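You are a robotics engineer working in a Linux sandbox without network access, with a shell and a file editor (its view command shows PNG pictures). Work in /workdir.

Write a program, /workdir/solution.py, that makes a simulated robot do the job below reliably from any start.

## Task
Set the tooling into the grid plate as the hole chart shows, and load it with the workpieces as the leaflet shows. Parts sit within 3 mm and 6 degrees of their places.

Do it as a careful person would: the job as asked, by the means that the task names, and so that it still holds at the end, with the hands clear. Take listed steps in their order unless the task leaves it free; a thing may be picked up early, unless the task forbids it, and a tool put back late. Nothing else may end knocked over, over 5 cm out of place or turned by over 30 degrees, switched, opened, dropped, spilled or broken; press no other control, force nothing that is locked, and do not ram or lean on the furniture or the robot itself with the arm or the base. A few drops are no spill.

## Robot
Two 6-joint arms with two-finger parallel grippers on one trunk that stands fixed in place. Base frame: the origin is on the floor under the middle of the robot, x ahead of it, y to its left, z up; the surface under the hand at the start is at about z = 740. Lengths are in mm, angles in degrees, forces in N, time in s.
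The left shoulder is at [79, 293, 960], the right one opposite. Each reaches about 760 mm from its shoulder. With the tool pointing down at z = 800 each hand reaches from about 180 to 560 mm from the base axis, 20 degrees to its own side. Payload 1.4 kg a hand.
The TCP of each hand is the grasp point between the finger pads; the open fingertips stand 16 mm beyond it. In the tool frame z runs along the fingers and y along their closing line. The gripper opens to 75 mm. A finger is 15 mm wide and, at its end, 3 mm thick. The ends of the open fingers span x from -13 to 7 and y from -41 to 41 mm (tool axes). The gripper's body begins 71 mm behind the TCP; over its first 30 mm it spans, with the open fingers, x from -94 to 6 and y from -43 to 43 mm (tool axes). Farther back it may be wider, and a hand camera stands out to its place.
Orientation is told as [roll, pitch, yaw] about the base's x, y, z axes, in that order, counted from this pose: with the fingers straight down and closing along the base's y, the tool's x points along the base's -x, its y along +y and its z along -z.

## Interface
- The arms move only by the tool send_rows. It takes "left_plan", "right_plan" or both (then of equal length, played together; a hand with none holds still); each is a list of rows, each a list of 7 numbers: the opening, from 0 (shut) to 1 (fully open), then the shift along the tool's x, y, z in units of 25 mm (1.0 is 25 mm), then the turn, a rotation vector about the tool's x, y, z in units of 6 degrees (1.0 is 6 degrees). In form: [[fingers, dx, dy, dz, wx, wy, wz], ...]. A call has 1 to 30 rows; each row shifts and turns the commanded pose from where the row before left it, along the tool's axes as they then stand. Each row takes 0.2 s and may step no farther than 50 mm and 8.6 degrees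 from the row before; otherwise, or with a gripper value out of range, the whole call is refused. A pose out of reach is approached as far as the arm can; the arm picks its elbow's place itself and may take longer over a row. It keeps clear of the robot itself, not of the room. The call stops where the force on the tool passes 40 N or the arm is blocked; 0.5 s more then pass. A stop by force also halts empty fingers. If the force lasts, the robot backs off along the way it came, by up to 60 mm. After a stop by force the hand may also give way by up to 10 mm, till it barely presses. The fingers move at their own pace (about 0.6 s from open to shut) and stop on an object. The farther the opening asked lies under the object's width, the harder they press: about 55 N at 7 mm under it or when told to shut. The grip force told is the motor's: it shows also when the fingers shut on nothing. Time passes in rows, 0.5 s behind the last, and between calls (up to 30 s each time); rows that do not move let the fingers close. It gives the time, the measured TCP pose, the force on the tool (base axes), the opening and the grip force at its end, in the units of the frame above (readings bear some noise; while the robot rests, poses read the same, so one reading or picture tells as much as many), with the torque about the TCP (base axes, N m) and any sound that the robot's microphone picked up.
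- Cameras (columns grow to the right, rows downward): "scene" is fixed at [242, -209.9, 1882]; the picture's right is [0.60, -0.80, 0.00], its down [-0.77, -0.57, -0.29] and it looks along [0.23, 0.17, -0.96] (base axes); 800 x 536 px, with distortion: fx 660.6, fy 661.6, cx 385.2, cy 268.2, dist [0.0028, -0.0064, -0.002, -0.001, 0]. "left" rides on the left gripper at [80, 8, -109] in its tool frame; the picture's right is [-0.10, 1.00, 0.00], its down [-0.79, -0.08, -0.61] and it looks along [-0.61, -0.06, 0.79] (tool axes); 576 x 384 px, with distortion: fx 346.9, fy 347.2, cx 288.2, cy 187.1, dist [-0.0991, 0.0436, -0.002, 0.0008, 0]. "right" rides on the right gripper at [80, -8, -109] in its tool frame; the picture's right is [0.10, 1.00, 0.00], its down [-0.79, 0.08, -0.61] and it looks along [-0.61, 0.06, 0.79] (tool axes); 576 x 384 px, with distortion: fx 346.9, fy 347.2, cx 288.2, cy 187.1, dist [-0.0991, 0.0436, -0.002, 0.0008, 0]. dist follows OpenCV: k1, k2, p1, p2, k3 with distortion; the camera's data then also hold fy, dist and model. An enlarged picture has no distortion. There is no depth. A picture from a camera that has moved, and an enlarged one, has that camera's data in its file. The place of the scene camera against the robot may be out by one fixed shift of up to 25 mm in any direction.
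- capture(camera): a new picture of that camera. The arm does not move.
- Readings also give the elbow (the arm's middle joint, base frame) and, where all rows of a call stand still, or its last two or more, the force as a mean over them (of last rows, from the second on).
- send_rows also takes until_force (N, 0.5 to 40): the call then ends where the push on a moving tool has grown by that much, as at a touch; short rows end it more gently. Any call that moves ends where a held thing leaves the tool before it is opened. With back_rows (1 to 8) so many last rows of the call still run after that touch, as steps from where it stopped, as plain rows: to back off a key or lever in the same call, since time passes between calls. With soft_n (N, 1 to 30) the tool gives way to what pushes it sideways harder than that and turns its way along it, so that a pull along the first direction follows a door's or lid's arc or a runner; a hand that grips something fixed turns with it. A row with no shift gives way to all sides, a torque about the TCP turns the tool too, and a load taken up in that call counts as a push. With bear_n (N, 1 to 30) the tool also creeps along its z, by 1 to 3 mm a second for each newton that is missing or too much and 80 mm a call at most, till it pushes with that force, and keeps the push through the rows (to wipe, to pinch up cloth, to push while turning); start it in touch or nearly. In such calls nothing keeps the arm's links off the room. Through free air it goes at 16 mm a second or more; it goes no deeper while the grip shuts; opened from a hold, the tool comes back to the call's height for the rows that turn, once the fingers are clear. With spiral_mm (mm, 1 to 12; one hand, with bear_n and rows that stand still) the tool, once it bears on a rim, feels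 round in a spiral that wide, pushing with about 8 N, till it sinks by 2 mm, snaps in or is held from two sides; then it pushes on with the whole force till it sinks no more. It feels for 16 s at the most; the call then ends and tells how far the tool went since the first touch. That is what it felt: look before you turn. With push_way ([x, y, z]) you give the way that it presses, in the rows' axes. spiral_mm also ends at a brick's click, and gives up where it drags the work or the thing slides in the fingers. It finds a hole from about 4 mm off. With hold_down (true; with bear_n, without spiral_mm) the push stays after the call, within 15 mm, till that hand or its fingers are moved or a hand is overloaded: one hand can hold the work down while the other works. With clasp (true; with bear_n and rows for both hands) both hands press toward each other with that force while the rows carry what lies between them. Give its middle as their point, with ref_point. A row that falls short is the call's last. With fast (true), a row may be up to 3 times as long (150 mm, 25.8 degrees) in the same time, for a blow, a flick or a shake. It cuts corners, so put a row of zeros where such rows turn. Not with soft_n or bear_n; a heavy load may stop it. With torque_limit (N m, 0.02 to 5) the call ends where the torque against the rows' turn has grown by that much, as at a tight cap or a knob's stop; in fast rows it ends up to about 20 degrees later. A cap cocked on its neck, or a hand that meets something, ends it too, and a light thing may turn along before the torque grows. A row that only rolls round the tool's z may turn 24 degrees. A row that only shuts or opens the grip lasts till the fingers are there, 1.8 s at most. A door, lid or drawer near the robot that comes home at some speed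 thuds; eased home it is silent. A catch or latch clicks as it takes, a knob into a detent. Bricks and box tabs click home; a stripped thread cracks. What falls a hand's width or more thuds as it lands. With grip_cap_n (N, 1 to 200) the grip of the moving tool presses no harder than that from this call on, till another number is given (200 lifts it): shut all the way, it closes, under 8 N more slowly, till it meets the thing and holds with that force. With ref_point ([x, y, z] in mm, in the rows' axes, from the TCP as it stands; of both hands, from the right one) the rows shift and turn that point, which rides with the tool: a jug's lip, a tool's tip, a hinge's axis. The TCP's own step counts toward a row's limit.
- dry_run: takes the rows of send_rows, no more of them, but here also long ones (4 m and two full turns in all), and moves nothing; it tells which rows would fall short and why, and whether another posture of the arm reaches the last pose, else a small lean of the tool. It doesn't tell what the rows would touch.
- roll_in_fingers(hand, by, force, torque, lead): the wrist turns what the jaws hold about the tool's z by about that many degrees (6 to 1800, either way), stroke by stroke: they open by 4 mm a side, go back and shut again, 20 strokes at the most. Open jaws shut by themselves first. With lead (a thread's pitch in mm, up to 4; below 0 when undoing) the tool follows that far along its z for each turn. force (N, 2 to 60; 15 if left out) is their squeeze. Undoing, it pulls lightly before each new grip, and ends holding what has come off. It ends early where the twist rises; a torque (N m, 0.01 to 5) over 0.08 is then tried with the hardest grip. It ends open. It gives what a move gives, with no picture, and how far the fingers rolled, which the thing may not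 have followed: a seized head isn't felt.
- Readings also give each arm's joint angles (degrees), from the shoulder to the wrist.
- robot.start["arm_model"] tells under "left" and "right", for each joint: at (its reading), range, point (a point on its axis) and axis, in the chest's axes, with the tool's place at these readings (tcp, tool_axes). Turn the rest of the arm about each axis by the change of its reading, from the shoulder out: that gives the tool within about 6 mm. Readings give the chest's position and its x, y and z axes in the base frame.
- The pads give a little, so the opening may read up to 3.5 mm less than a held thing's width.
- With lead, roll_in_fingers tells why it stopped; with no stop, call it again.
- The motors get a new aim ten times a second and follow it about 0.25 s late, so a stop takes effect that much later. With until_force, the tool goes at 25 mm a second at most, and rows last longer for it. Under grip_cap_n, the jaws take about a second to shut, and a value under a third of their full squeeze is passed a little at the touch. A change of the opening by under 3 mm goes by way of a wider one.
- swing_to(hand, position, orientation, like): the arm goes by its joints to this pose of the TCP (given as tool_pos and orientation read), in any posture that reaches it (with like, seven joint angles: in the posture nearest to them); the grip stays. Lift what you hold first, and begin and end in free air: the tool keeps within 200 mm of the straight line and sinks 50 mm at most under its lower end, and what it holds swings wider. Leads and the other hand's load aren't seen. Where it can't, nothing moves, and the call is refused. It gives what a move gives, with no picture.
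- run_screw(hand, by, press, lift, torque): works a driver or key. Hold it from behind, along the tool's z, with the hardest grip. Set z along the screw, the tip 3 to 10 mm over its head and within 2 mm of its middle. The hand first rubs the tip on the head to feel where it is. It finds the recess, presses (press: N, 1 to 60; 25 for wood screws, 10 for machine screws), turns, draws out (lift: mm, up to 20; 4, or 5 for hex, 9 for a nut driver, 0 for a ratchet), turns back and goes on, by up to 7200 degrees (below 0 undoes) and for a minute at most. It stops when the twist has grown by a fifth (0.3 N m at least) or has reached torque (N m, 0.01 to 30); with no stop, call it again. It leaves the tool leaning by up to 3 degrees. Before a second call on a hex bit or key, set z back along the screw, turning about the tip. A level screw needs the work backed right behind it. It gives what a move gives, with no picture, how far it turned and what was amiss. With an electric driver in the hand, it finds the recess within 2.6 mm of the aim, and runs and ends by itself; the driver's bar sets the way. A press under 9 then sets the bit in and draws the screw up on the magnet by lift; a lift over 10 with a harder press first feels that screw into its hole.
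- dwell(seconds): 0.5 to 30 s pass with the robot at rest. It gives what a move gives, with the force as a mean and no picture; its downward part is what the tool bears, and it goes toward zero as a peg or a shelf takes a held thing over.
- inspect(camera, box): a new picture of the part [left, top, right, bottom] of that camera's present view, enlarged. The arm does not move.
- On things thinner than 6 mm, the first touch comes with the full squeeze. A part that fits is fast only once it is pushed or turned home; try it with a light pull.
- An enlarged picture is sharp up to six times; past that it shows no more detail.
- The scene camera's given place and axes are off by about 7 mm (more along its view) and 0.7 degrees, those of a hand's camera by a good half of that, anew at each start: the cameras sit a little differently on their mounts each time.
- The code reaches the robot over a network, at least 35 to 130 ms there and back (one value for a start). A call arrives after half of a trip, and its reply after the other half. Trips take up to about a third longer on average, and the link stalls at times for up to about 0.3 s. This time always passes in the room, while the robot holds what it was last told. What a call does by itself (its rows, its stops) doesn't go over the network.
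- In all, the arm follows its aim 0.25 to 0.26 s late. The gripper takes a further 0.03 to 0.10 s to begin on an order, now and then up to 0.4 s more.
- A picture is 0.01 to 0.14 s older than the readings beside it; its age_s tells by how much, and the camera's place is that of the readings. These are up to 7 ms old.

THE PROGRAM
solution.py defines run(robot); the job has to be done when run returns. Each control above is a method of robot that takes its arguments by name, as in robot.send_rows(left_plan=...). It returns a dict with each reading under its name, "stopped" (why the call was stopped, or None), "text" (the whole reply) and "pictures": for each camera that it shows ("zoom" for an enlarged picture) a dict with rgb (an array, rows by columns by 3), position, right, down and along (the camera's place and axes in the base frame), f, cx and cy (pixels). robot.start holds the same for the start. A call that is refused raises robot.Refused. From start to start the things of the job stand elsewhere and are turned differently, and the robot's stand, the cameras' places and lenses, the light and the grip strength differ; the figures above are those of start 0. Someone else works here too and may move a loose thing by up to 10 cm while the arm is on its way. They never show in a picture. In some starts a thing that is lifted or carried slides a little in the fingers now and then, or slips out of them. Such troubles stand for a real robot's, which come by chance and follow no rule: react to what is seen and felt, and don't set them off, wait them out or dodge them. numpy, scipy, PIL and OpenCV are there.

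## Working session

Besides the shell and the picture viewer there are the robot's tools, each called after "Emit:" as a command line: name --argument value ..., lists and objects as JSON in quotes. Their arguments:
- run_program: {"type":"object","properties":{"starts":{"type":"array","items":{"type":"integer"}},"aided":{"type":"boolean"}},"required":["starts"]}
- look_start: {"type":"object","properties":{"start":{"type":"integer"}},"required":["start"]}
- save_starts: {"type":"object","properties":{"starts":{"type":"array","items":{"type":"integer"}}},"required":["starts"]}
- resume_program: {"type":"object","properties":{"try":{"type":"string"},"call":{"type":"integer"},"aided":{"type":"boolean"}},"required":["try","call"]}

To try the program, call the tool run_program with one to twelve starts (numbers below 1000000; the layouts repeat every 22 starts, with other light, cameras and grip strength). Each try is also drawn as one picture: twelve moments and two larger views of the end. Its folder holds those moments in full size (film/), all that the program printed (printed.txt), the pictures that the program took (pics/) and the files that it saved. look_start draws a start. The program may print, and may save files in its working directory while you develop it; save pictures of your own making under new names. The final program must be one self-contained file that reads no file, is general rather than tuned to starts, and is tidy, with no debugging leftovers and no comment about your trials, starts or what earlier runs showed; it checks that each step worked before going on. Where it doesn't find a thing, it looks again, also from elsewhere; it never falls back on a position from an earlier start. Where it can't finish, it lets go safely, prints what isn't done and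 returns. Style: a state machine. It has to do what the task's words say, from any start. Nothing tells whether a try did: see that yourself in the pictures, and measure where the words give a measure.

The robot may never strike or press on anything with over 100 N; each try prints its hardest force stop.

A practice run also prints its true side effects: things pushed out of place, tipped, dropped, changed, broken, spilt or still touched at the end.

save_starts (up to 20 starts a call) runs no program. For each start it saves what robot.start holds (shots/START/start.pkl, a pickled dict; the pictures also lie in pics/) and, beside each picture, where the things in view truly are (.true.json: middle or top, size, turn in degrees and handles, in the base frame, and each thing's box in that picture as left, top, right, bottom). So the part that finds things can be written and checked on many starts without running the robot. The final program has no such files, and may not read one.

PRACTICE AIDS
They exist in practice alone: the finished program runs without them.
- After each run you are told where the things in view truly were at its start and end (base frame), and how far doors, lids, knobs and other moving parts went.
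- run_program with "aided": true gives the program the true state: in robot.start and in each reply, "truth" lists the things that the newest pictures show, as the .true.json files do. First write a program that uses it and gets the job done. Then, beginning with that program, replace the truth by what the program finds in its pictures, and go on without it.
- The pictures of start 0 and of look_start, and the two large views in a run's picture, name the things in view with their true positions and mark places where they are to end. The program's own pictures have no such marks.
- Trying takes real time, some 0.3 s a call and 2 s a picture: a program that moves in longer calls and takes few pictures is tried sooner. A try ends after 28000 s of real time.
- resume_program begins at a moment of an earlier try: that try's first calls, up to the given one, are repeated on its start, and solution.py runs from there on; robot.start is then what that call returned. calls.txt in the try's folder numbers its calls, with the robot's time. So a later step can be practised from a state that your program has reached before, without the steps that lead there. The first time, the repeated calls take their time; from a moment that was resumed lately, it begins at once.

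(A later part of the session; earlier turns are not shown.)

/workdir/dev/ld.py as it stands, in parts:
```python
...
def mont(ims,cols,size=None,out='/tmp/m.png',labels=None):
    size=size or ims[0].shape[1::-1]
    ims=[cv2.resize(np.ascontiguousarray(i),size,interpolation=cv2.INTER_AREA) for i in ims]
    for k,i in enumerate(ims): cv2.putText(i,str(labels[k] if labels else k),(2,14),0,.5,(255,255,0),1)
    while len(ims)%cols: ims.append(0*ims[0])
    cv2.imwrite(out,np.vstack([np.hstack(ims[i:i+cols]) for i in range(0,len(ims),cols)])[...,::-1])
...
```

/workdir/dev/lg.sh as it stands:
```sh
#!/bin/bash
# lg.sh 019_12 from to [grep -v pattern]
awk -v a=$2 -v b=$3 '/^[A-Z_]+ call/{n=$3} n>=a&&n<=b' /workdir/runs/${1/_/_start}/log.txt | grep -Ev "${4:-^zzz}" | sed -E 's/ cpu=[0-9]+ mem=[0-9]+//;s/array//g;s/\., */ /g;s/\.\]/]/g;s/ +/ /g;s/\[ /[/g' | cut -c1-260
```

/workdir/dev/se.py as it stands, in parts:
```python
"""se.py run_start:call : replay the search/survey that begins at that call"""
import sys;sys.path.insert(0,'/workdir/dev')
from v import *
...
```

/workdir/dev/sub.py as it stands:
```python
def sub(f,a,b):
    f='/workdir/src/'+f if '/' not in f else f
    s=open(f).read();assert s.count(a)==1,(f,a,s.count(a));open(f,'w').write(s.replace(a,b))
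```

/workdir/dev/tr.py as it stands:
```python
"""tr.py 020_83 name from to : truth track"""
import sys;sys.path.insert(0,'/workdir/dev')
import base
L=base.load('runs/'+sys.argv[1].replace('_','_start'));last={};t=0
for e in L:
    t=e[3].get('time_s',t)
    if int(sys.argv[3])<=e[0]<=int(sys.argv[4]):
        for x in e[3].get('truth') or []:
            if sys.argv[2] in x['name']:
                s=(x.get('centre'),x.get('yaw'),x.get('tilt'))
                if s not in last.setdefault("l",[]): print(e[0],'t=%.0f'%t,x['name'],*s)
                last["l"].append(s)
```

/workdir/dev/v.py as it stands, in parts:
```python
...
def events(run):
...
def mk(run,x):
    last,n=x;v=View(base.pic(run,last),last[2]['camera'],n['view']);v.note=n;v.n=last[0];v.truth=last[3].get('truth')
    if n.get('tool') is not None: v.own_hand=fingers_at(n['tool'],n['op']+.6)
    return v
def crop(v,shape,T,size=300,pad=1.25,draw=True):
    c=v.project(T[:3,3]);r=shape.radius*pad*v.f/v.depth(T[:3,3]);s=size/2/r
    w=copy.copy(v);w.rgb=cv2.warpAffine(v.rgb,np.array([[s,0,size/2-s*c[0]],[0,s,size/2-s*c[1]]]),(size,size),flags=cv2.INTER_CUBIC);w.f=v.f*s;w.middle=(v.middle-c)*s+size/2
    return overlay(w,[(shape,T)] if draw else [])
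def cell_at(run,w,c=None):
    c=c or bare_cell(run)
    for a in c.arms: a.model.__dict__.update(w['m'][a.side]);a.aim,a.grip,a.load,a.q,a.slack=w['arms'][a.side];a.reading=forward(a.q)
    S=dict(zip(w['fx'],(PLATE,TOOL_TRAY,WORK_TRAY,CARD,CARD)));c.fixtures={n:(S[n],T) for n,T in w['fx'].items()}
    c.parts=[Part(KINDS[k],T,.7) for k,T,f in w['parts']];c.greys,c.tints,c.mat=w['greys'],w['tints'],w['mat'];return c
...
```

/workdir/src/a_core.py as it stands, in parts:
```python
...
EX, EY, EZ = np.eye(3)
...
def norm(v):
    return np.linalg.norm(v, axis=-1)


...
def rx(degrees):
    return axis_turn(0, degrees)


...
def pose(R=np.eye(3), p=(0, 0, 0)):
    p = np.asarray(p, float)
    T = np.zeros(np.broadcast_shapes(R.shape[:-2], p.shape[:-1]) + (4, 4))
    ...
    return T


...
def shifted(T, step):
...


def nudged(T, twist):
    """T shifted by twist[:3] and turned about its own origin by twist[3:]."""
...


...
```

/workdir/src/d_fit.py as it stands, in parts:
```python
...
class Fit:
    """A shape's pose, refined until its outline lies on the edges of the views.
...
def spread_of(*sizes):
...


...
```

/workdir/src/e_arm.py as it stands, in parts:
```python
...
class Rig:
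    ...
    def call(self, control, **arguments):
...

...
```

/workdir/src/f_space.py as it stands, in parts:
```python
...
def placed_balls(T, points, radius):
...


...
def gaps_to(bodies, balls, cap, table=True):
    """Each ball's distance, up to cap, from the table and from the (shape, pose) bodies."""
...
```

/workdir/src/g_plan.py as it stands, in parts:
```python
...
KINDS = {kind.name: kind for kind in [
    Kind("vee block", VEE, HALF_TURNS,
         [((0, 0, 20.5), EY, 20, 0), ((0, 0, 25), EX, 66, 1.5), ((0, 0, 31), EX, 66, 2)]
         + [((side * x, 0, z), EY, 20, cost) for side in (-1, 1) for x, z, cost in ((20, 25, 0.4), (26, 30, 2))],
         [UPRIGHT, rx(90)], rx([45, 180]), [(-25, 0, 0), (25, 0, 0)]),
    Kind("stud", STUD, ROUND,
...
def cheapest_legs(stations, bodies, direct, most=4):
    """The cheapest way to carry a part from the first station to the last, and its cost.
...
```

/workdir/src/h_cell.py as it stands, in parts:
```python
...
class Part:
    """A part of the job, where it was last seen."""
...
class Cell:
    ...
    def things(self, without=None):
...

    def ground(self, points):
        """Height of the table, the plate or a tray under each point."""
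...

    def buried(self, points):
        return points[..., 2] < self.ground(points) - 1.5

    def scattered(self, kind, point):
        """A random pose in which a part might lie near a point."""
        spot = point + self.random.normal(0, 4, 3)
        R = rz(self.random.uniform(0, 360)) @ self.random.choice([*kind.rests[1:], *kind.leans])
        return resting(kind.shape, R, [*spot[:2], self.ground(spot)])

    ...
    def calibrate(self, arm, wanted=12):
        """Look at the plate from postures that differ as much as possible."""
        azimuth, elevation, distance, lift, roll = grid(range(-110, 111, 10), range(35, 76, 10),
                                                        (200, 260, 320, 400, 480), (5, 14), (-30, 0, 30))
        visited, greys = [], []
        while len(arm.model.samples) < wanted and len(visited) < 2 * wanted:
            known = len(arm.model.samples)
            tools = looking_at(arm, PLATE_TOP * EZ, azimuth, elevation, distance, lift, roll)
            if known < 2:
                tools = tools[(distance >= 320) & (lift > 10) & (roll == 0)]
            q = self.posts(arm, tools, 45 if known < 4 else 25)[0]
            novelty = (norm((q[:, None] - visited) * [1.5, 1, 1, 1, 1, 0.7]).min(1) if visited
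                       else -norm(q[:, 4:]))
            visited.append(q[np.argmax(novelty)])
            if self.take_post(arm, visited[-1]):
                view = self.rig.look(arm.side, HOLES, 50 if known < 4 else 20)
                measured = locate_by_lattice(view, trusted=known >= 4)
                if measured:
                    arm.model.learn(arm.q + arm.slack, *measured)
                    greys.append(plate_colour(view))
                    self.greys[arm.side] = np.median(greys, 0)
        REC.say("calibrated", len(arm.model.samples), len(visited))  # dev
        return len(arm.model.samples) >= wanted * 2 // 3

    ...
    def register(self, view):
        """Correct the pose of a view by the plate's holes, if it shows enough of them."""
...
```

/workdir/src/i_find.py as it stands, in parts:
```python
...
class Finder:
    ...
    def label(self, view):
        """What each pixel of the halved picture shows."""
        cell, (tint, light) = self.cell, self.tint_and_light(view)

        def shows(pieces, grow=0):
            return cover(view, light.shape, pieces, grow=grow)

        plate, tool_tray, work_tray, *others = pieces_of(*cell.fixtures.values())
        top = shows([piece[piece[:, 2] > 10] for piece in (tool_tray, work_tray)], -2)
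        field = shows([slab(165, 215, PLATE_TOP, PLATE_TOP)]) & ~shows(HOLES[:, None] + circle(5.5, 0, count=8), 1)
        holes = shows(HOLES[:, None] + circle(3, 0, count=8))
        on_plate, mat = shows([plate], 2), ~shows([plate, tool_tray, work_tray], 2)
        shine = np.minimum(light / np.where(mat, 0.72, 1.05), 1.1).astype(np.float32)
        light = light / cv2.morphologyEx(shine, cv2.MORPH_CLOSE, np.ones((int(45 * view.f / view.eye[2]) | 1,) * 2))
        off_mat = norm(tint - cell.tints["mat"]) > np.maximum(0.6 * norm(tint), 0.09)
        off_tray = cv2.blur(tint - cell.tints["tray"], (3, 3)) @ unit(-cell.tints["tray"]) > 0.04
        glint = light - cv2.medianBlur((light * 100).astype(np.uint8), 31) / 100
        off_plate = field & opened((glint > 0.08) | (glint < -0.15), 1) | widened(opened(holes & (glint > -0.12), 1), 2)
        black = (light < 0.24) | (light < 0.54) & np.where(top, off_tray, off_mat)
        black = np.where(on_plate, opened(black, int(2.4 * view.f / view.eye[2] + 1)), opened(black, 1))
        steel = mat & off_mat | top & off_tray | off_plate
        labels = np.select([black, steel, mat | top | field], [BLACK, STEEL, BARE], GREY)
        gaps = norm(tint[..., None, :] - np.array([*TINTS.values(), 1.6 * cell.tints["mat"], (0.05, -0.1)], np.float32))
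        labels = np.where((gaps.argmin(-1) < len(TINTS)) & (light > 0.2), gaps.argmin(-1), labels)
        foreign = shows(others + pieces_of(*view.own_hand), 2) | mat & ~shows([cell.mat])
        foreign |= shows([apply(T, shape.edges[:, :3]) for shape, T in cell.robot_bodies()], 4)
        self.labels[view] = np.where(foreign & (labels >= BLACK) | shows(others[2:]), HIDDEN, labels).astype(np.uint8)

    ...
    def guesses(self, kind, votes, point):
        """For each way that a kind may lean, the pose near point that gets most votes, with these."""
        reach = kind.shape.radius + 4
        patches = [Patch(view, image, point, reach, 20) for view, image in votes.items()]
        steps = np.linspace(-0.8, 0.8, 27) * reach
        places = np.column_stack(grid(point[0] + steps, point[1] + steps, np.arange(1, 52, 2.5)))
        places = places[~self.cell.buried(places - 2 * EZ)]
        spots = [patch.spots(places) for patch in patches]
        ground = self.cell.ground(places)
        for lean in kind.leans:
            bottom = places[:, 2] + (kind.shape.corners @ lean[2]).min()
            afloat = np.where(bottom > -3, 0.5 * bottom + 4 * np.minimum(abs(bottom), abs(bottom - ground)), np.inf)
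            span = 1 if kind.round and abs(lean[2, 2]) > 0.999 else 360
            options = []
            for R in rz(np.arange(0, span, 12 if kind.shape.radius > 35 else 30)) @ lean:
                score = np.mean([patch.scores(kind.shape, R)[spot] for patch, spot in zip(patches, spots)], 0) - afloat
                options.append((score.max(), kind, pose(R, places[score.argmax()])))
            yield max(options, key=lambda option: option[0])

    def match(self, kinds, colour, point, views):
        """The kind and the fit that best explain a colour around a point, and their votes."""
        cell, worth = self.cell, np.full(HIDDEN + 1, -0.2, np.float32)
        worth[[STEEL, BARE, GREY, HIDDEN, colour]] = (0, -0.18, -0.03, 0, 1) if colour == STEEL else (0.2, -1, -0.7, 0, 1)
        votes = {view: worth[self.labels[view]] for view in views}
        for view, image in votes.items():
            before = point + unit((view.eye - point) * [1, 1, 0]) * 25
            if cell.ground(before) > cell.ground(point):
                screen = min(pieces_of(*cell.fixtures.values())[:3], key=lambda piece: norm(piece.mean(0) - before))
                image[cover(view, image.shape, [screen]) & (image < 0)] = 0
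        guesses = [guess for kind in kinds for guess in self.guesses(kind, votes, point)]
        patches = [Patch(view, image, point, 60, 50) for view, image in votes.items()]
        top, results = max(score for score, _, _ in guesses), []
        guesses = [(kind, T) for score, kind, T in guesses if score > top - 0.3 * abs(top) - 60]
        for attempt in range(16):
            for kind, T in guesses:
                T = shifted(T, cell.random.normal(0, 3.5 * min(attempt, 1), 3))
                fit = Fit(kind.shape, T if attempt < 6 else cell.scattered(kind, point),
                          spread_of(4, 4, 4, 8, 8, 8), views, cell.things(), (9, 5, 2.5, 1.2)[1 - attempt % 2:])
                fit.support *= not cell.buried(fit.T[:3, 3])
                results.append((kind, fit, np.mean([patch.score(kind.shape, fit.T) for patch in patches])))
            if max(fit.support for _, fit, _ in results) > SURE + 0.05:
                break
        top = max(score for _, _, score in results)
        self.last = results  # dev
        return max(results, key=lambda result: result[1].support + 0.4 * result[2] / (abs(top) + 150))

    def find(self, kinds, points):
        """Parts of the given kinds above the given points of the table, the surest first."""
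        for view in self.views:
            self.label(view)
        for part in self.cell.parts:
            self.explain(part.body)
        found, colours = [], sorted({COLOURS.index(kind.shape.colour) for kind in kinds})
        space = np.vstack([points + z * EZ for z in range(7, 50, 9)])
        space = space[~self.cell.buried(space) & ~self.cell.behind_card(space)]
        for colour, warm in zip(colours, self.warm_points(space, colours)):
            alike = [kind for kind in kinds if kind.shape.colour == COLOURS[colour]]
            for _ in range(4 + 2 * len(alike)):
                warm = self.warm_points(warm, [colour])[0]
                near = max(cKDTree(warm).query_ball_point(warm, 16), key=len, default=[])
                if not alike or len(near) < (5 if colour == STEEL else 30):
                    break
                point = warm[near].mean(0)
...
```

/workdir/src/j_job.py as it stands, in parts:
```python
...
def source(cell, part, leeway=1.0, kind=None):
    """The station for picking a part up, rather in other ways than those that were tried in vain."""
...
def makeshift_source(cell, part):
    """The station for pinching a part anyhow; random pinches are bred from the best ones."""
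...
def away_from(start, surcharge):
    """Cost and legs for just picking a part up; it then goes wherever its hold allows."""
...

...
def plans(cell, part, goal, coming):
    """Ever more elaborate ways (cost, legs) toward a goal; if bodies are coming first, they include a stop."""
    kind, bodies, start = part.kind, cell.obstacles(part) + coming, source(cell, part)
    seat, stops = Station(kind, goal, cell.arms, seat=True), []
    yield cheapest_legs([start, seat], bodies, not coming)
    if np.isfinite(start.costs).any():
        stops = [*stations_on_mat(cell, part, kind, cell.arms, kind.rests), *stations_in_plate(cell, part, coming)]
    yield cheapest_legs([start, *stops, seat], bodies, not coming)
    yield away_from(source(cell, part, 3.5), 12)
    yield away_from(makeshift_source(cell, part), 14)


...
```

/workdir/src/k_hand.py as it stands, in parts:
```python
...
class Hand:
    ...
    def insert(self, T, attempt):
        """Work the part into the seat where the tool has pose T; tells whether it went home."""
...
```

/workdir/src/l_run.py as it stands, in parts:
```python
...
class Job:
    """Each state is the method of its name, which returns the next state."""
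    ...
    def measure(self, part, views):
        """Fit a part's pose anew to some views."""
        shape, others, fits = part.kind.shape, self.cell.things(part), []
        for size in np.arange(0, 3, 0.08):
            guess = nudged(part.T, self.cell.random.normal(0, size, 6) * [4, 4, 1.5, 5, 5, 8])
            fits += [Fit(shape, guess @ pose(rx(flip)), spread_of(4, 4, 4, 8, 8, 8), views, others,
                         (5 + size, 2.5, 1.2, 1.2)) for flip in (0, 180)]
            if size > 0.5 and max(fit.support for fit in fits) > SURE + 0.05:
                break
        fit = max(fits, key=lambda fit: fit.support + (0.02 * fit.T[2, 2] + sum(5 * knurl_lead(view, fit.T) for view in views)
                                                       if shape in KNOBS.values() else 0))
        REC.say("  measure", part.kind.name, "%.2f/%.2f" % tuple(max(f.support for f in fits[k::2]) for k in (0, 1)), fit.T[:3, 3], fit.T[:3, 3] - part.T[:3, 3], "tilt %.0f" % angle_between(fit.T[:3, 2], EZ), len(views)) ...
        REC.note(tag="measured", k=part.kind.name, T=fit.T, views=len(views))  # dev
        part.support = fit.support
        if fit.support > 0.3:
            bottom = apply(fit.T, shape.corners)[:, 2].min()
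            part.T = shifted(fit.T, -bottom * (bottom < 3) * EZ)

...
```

View /tmp/m.png

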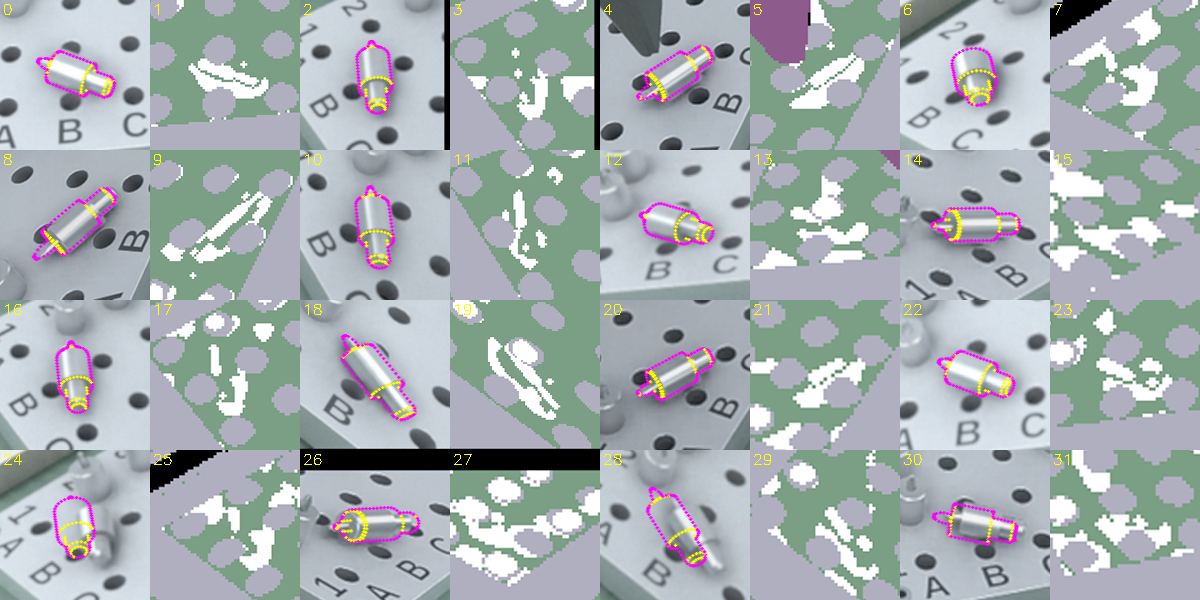

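```bash
cd /workdir && cat > /tmp/e.py <<'E'
import sys;sys.path.insert(0,'/workdir/dev')
from sub import sub
sub('src/h_cell.py','''    def buried(self, points):
        return points[..., 2] < self.ground(points) - 1.5
''','''    def fit(self, shape, guess, views, reaches, without=None):
        """Fit a loose part's pose; sinking into the table, the plate or a tray counts against it."""
        fit = Fit(shape, guess, spread_of(4, 4, 4, 8, 8, 8), views, self.things(without), reaches)
        sunk = -gaps_to(self.things()[:3], placed_balls(fit.T, shape.pieces[0], 0), 0).min()
        fit.support -= 0.04 * max(sunk - 3.5, 0)
        return fit
''')
sub('src/i_find.py','places = places[~self.cell.buried(places - 2 * EZ)]','places = places[places[:, 2] > self.cell.ground(places)]')
sub('src/i_find.py','~self.cell.buried(space) &','(space[:, 2] > self.cell.ground(space) - 1.5) &')
sub('src/i_find.py','''                T = shifted(T, cell.random.normal(0, 3.5 * min(attempt, 1), 3))
                fit = Fit(kind.shape, T if attempt < 6 else cell.scattered(kind, point),
                          spread_of(4, 4, 4, 8, 8, 8), views, cell.things(), (9, 5, 2.5, 1.2)[1 - attempt % 2:])
                fit.support *= not cell.buried(fit.T[:3, 3])
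''','''                guess = (shifted(T, cell.random.normal(0, 3.5 * min(attempt, 1), 3)) if attempt < 6
                         else cell.scattered(kind, T[:3, 3]))
                fit = cell.fit(kind.shape, guess, views, (9, 5, 2.5, 1.2)[1 - attempt % 2:])
''')
sub('src/i_find.py','(glint > 0.08)','(glint > 0.11)')
sub('src/l_run.py','''        shape, others, fits = part.kind.shape, self.cell.things(part), []
        for size in np.arange(0, 3, 0.08):
            guess = nudged(part.T, self.cell.random.normal(0, size, 6) * [4, 4, 1.5, 5, 5, 8])
            fits += [Fit(shape, guess @ pose(rx(flip)), spread_of(4, 4, 4, 8, 8, 8), views, others,
                         (5 + size, 2.5, 1.2, 1.2)) for flip in (0, 180)]
''','''        cell, shape, fits = self.cell, part.kind.shape, []
        for size in np.arange(0, 5, 0.08):
            guess = (nudged(part.T, cell.random.normal(0, size, 6) * [4, 4, 1.5, 5, 5, 8]) if size < 2.5
                     else cell.scattered(part.kind, part.T[:3, 3]))
            fits += [cell.fit(shape, guess @ pose(rx(flip)), views, (min(5 + size, 7), 2.5, 1.2, 1.2), part)
                     for flip in (0, 180)]
''')
E
python /tmp/e.py; time python dev/se.py 025_140:645 025_140:749 025_140:853 025_140:962 | grep -v "^  "; cat > dev/ms.py <<'E'
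"""ms.py run_start:call[:x,y,z] : replay measure at the first 'measured' note from that call"""
import sys;sys.path.insert(0,'/workdir/dev')
from v import *
np.set_printoptions(precision=1,suppress=True,linewidth=200)
ims=[];REC.say=print
for a in sys.argv[1:]:
    r,n,*p=a.split(':');run='runs/'+r.replace('_','_start')
    k,note,V,w=next(e for e in events(run) if e[0]>=int(n) and e[1]['tag']=='measured')
    J=Job.__new__(Job);J.cell=c=cell_at(run,w);V=[mk(run,x) for x in V]
    part=min(c.parts,key=lambda p:norm(p.T[:3,3]-note['T'][:3,3])+99*(p.kind.name!=note['k']))
    if norm(part.T[:3,3]-note['T'][:3,3])>30 or part.kind.name!=note['k']: part=Part(KINDS[note['k']],note['T'].copy(),0)
    if p: part.T[:3,3]=eval(p[0])
    t=time.time();J.measure(part,[c.register(v) for v in V]);ims+=[crop(v,part.kind.shape,part.T,200,1.6) for v in V]
mont(ims,6)
E
python dev/ms.py 025_140:645 025_140:749 025_140:854 025_140:960 025_140:963 025_140:1066 025_140:1070
```

```text
025_140:645 18 [('stud', [-65.0, 72.0, 27.0], '0.53')]
025_140:749 64 [('stud', [-66.0, 72.0, 28.0], '0.56')]
025_140:853 66 [('stud', [-66.0, 73.0, 27.0], '0.58'), ('stud', [73.0, 60.0, 26.0], '0.31')]
025_140:962 64 [('stud', [71.0, 51.0, 6.0], '0.48'), ('stud', [-70.0, 78.0, 28.0], '0.45')]
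  measure stud 0.30/0.32 [-67.   75.3  32.2] [-1.1 10.4 14.6] tilt 130 2
  measure stud 0.29/0.32 [-89.7  68.3  30.5] [-6.1  5.  20.4] tilt 115 2
  measure stud 0.68/0.40 [-66.1  72.6  28.8] [-2.6 -0.  13. ] tilt 90 2
  measure stud 0.30/0.30 [74.4 36.1 40.5] [ 3.2 -6.1 29.3] tilt 17 2
  measure stud 0.68/0.40 [-66.2  72.6  28.9] [2.1 1.7 7.7] tilt 90 2
  measure stud 0.59/0.37 [84.9 61.4 10.8] [-1.4  1.8  1.1] tilt 42 2
  measure stud 0.41/0.33 [85.  58.4 10.8] [-1.3 -1.2 -4.2] tilt 44 2
real	0m56.148s
user	0m55.939s
sys	0m0.399s
```

View /tmp/m.png

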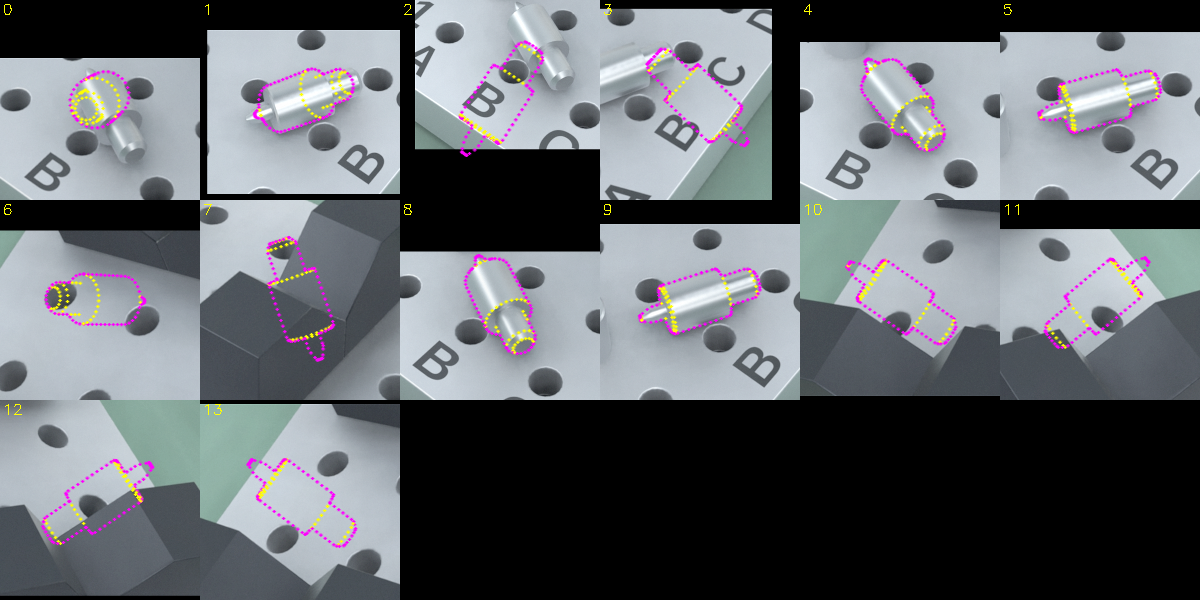

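```bash
cd /workdir && cat > /tmp/e.py <<'E'
import sys;sys.path.insert(0,'/workdir/dev')
from sub import sub
sub('src/h_cell.py','0.04 * max(sunk - 3.5, 0)','0.08 * max(sunk - 3.5, 0)')
sub('src/h_cell.py','self.random.normal(0, 4, 3)','self.random.normal(0, 5, 3)')
sub('src/j_job.py','''    yield cheapest_legs([start, *stops, seat], bodies, not coming)
    yield away_from(source(cell, part, 3.5), 12)
    yield away_from(makeshift_source(cell, part), 14)
''','''    cost, legs = cheapest_legs([start, *stops, seat], bodies, not coming)
    yield cost, legs
    onward = max(cost - start.costs.min() + 1, 12) if np.isfinite(cost) else 12
    yield away_from(source(cell, part, 3.5), onward)
    yield away_from(makeshift_source(cell, part), onward + 2)
''')
E
python /tmp/e.py; dev/lg.sh 025_140 1180 1215 "^PLAN|^CHOOSE|glide|settle|align" | cut -c1-190 | head -24; echo; dev/lg.sh 025_142 611 720 "^PLAN|^CHOOSE|settle|align|sight" | cut -c1-190 | head -64
```

```text
EXAMINE call 1180 t=1913 shaft at A6-D6
 measure shaft 0.66/0.67 [126.1 -60.07 12.04] [-0.11 0.36 0.72] tilt 90 2
 plan 23.5 [('right', ([-205 25 12]), ([4 75 -49 -57 -8 -92]), ([30 43 5 -58 0 -11])), ('right', ([50 62 45]), ([32 32 29 -78 -1 -12]), ([24 59 -25 -70 6 66]))] [inf 23.49 25.41 25.72]
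PICK call 1184 t=1920 shaft at A6-D6
 sight 0.73 [-0.11 -1.41 0.5 ] 1 q3 -38
 sight 0.64 [0.49 -2.65 -0.16] 1 q3 -50
 opening 15.2 of 16
CARRY call 1193 t=1968 shaft at A6-D6
 hold 0.56 (first 0.54) [-0.06 -0.48 3.44 -8.56 0.07 1.07] opening 15.2
 target [-205. 25. 12] False 0.1
PUT call 1196 t=1974 shaft at A6-D6
 hold 0.63 (first 0.62) [-0.83 -0.54 -0.41 -0.01 0.91 -0.29] opening 15.2
EXAMINE call 1203 t=1986 shaft at A6-D6
 measure shaft 0.65/0.65 [-203.62 31.41 10.35] [1.38 6.41 -1.73] tilt 90 2
 plan 2.9 [('right', ([50 62 45]), ([32 32 27 -77 -2 -13]), ([24 59 -25 -70 6 66]))] [2.85]
PICK call 1207 t=1991 shaft at A6-D6
 sight 0.76 [-0.4 -0.42 1.48] 1 q3 26
 opening 23.2 of 24
CARRY call 1215 t=2009 shaft at A6-D6

EXAMINE call 611 t=963 orange knob at F2-J2
 measure orange knob 0.75/0.67 [124.1 -430.69 9.11] [-2.14 2.28 1.94] tilt 1 2
 plan 3.3 [('right', ([-50 -98 39]), ([-29 69 -28 -91 22 18]), ([8 29 50 -131 6 5]))] [3.33]
PICK call 615 t=970 orange knob at F2-J2
 glide [-0.8 0.19 -0.85] [0.21 0.24 0.01] [-4.3 2.8 1.8]
 opening 22.6 of 24
 glide [0.81 -1.73 5.29] [-0.18 -0.34 -0.12] [1.4 -0.9 0.1]
CARRY call 623 t=986 orange knob at F2-J2
 hold 0.59 (first 0.56) [0.74 -0.96 0.32 0.15 0.44 -0.16] opening 22.6
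 target [-50. -98. 39] True 2.5
PUT call 626 t=992 orange knob at F2-J2
 hold 0.58 (first 0.56) [0.18 0.01 -0.16 1.3 0.54 0.79] opening 22.6
 approach cost -2.4 way 1, reverse -1.6
 glide [4. 0.36 6.71] [0.47 -1.54 0.96] [-0.2 -0.8 2. ]
 glide [2.66 -0.65 2.04] [0.24 -0.67 0.71] [5.3 1.6 2.1]
 glide [2.65 -2.11 2.12] [0.58 -0.94 -0.06] [1.7 0.5 0.4]
 glide [4.58 -2.16 5.52] [0.78 -1.12 -0.32] [1.7 0.2 6. ]
 INSERT orange knob 0 rise 5.5 [8. 30. 52. -137. 6. 4] False
 glide [2.29 -0.35 4.77] [0.2 -0.64 -0.24] [2.1 1.1 -0.9]
PUT call 639 t=1012 orange knob at F2-J2
 hold 0.55 (first 0.54) [2.22 -0.02 2.17 0.56 1.12 0.52] opening 22.6
 approach cost -1.8 way 1, reverse -1.6
 glide [5.12 0.82 7.5 ] [1.03 -1.22 1.59] [-2.3 -0.5 5.5]
 glide [4.15 0.6 6.51] [1.22 -1.62 1.53] [1.1 -0.1 5.4]
 glide [4.39 0.41 8.37] [1.97 -1.39 0.63] [1.9 0.6 1.3]
 glide [8.28 -0.08 12.52] [2.53 -2.07 0.2 ] [1.1 1.1 4.9]
 INSERT orange knob 1 rise 12.5 [9. 30. 51. -139. 5. 3] False
 glide [1.08 -1.13 4.09] [0.11 -0.22 -0.17] [1.3 0.7 -2. ]
PUT call 659 t=1036 orange knob at F2-J2
 hold 0.58 (first 0.52) [-0.15 -0.05 -0.21 0.2 -1.58 -0.02] opening 22.6
 approach cost 1.8 way 1, reverse 2.2
 glide [4.43 0.58 7.73] [0.38 -1.31 0.14] [-1.7 0.3 6.3]
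 glide [10.39 1.02 6.83] [0.5 -1.89 0.12] [-2.9 0.2 5.1]
 glide [6.22 -0.43 8.81] [0.57 -2.55 -0.13] [1.7 1.1 3.6]
 glide [10.91 0.33 12.62] [1.2 -2.68 -0.56] [4.1 0.5 4. ]
 INSERT orange knob 2 rise 12.6 [10. 30. 49. -136. 3. 3] False
 glide [2.44 -0.82 4.46] [0.18 -0.75 -0.21] [0.6 0.3 -2.7]
PUT call 670 t=1054 orange knob at F2-J2
 hold 0.60 (first 0.57) [0.14 0.04 -0.16 -0.41 0.17 0.36] opening 22.6
 approach cost 1.9 way 1, reverse 2.4
 glide [2.75 -1.3 3.35] [-1.34 -1.08 0.23] [1.1 0.2 2.3]
 glide [0.17 -2.14 2.32] [-1.38 -1.08 0.14] [0.9 0.5 0.8]
 glide [0.17 -2.1 4.07] [-1.16 -1.16 -0.15] [1.6 1.1 0.3]
 glide [4.96 -2.26 7.93] [-0.54 -1.7 -0.6 ] [1.3 0.7 3.8]
 INSERT orange knob 3 rise 7.9 [11. 28. 50. -132. 1. 3] False
 glide [3.78 0.19 7.08] [0.28 -1.11 -0.01] [1.6 0.8 -2.1]
PUT call 690 t=1079 orange knob at F2-J2
 hold 0.60 (first 0.57) [0.09 -0.05 0.23 1.14 1.44 0.56] opening 22.6
 approach cost 4.3 way 1, reverse 5.0
 glide [2.74 -1.06 3.63] [0.13 -0.97 -0.06] [-0.3 -1.1 2.5]
 glide [0.01 -1.85 2.18] [0.09 -0.78 -0.11] [1.9 -0.4 3.8]
 glide [-0.43 -2.79 3.56] [0.76 -0.39 -0.84] [-0.4 0. -0.2]
 glide [5.62 -2.31 7.68] [1.51 -1.49 -1.08] [1.4 0.3 6. ]
 INSERT orange knob 4 rise 7.7 [10. 29. 51. -136. 3. 1] False
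 glide [2.6 0.22 5.68] [0.25 -0.79 -0.04] [3.4 0.2 -3. ]
PUT call 699 t=1096 orange knob at F2-J2
 hold 0.59 (first 0.57) [0.2 -0.06 -0.37 -0.04 -0.06 0.02] opening 22.6
 approach cost 4.4 way 1, reverse 5.1
 glide [0.38 0.51 3.04] [0.13 -0.21 -0.06] [-2. -0.8 4.1]
 glide [1.18 0.03 2.83] [0.2 -0.51 -0.16] [-4.4 -0.9 6.2]
 glide [1.29 -3.06 3.72] [0.11 -1.15 -0.68] [2.2 0.8 2.6]
 glide [6.32 -2.28 7.58] [0.67 -1.41 -1. ] [1.8 -0.2 4.6]
 INSERT orange knob 5 rise 7.6 [10. 29. 51. -135. 2. 2] False
 glide [3.77 0.5 5.31] [0.42 -0.56 -0.18] [0.7 -0.4 -3.1]
```

```bash
cd /workdir && dev/lg.sh 025_142 721 915 "^PLAN|^CHOOSE|settle|align|sight|glide|^PICK|^CARRY|^PUT|hold|opening" | cut -c1-200 | head -44; python dev/tr.py 025_142 orange 626 700 | awk 'NR<24{printf "%s; ", $0} END{print ""}' | sed 's/orange knob//g;s/\.0//g'; dev/lg.sh 025_142 626 639 "glide" | grep -E "sight|align|settle"; ls runs/025_start142/pics | awk -F_ '$1>=626 && $1<660' | tr '\n' ' '
```

```text
EXAMINE call 726 t=1137 orange knob at F2-J2
 measure orange knob 0.59/0.44 [-279.23 -166.83 10.81] [0.77 3.17 -1.27] tilt 89 2
 plan 2.4 [('right', ([-50 -98 39]), ([1 39 28 -42 0 1]), ([7 37 57 -159 8 4]))] [2.4]
 target [-280. 30. 12] False 0.3
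EXAMINE call 748 t=1174 orange knob at F2-J2
 measure orange knob 0.58/0.42 [-282.17 33.1 10.87] [-2.17 3.1 -1.2 ] tilt 88 2
 plan 2.4 [('right', ([-50 -98 39]), ([46 51 2 -30 2 -1]), ([7 37 57 -159 8 4]))] [2.4]
 target [-180. -170. 12] False 0.6
EXAMINE call 770 t=1211 orange knob at F2-J2
 measure orange knob 0.56/0.44 [-179.27 -167.74 11.63] [0.73 2.26 -0.45] tilt 88 2
 plan 2.4 [('right', ([-50 -98 39]), ([0 53 -2 -27 0 1]), ([7 37 57 -159 8 4]))] [2.39]
 target [-280. -170. 12] False 0.4
EXAMINE call 792 t=1248 orange knob at F2-J2
 measure orange knob 0.58/0.46 [-283.35 -167.04 12.06] [-3.35 2.96 -0.01] tilt 89 2
 plan 2.4 [('right', ([-50 -98 39]), ([-0 38 30 -43 1 -0]), ([7 37 57 -159 8 4]))] [2.4]
 target [-280. -170. 12] False 0.9
RECOVER call 810 t=1276 orange knob at F2-J2
SEARCH call 815 t=1282 orange knob at F2-J2
 found orange knob [-255. -171. 6] 0.69
EXAMINE call 840 t=1303 orange knob at F2-J2
 measure orange knob 0.66/0.55 [-254.87 -170.29 9.49] [-0.37 0.25 3. ] tilt 179 2
 plan 9.0 [('left', ([-260 330 12]), ([-66 63 -18 -98 -21 -13]), ([8 38 41 -60 -32 56])), ('right', ([-50 -98 39]), ([67 47 15 -109 1 1]), ([-11 56 -6 -40 42 -75]))] [inf 8.99]
 target [-160. 230. 10] False 0.5
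EXAMINE call 868 t=1388 orange knob at F2-J2
 measure orange knob 0.67/0.52 [-160.81 229.75 8.21] [-0.81 -0.25 -1.95] tilt 179 2
 plan 9.4 [('left', ([-260 330 12]), ([-16 31 50 -114 -47 -47]), ([8 38 41 -60 -32 56])), ('right', ([-50 -98 39]), ([67 47 15 -109 1 1]), ([-11 56 -6 -40 42 -75]))] [inf 9.4]
 target [-260. 330. 12] False 1.1
EXAMINE call 890 t=1458 orange knob at F2-J2
 measure orange knob 0.61/0.47 [-265.63 330.84 9.62] [-5.63 0.84 -2.45] tilt 90 2
 plan 4.5 [('right', ([-50 -98 39]), ([62 47 15 -110 15 -8]), ([-11 57 -7 -39 42 -74]))] [4.51]
 target [-50. -98. 39] True 0.9
 approach cost -2.4 way 1, reverse -1.6
 INSERT orange knob 0 rise -1.2 [-9. 54. -7. -38. 35. -78] True
626 t=992  [478, -229, 829] 160 0; 628 t=996  [481, -227, 791] 161 14; 632 t=999  [481, -225, 791] 161 14; 634 t=1000  [482, -225, 786] 161 16; 635 t=1003  [476, -227, 783] 160 15; 636 t=1006  [479, -228, 780] 161 2; 637 t=1008  [481, -227, 779] 160 2; 639 t=1012  [483, -228, 801] 160 3; 640 t=1012  [482, -228, 801] 160 3; 641 t=1016  [478, -226, 791] 160 10; 643 t=1017  [478, -224, 791] 161 10; 647 t=1019  [478, -225, 791] 160 10; 649 t=1020  [478, -223, 791] 161 10; 651 t=1022  [477, -221, 791] 161 10; 654 t=1024  [489, -219, 788] 161 11; 655 t=1027  [481, -221, 787] 161 12; 656 t=1030  [486, -220, 786] 160 3; 657 t=1032  [489, -219, 786] 160 4; 659 t=1036  [490, -220, 801] 160 4; 661 t=1040  [479, -221, 788] 159 12; 663 t=1041  [480, -221, 788] 159 12; 665 t=1043  [482, -220, 788] 159 11; 666 t=1046  [496, -218, 787] 159 10; 
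 settle [0.09 1. -0.38] load 0.5 -0.1
 sight 0.37 [-0.3 0.78 1.84] 12 q3 58
 align 0.67
 sight 0.46 [1.8 -1.4 3.88] 12 q3 58
 align 1.94
 sight 0.50 [2.03 -1.45 3.8 ] 12 q3 58
 align -0.30
 settle [-0.92 1.01 -1.37] load 0.5 -0.1
 sight 0.39 [4.48 -0.13 4.86] 12 q3 58
 align 0.77
 sight 0.40 [3.08 -2.69 5.45] 12 q3 58
 align -1.25
 sight 0.37 [1.63 -1.42 1.78] 12 q3 58
 align -0.98
 sight 0.42 [-1.55 -3.38 7.53] 12 q3 58
 align 2.42
 sight 0.43 [-5.86 -5.09 8.4 ] 12 q3 58
 align 2.18
 sight 0.43 [-5.84 -4.97 8.34] 12 q3 58
 align -0.88
626_zoom.json 626_zoom.png 628_zoom.json 628_zoom.png 636_zoom.json 636_zoom.png 638_zoom.json 638_zoom.png 640_zoom.json 640_zoom.png 644_zoom.json 644_zoom.png 650_zoom.json 650_zoom.png 653_zoom.json 653_zoom.png 655_zoom.json 655_zoom.png 
```

```bash
cd /workdir && ls && wc -l src/*.py
```

```text
__pycache__
bak
dev
pics
runs
shots
solution.py
src
start0
   258 src/a_core.py
   160 src/b_shapes.py
   141 src/c_view.py
   112 src/d_fit.py
   164 src/e_arm.py
   117 src/f_space.py
   219 src/g_plan.py
   226 src/h_cell.py
   242 src/i_find.py
   155 src/j_job.py
   251 src/k_hand.py
   271 src/l_run.py
  2316 total
```

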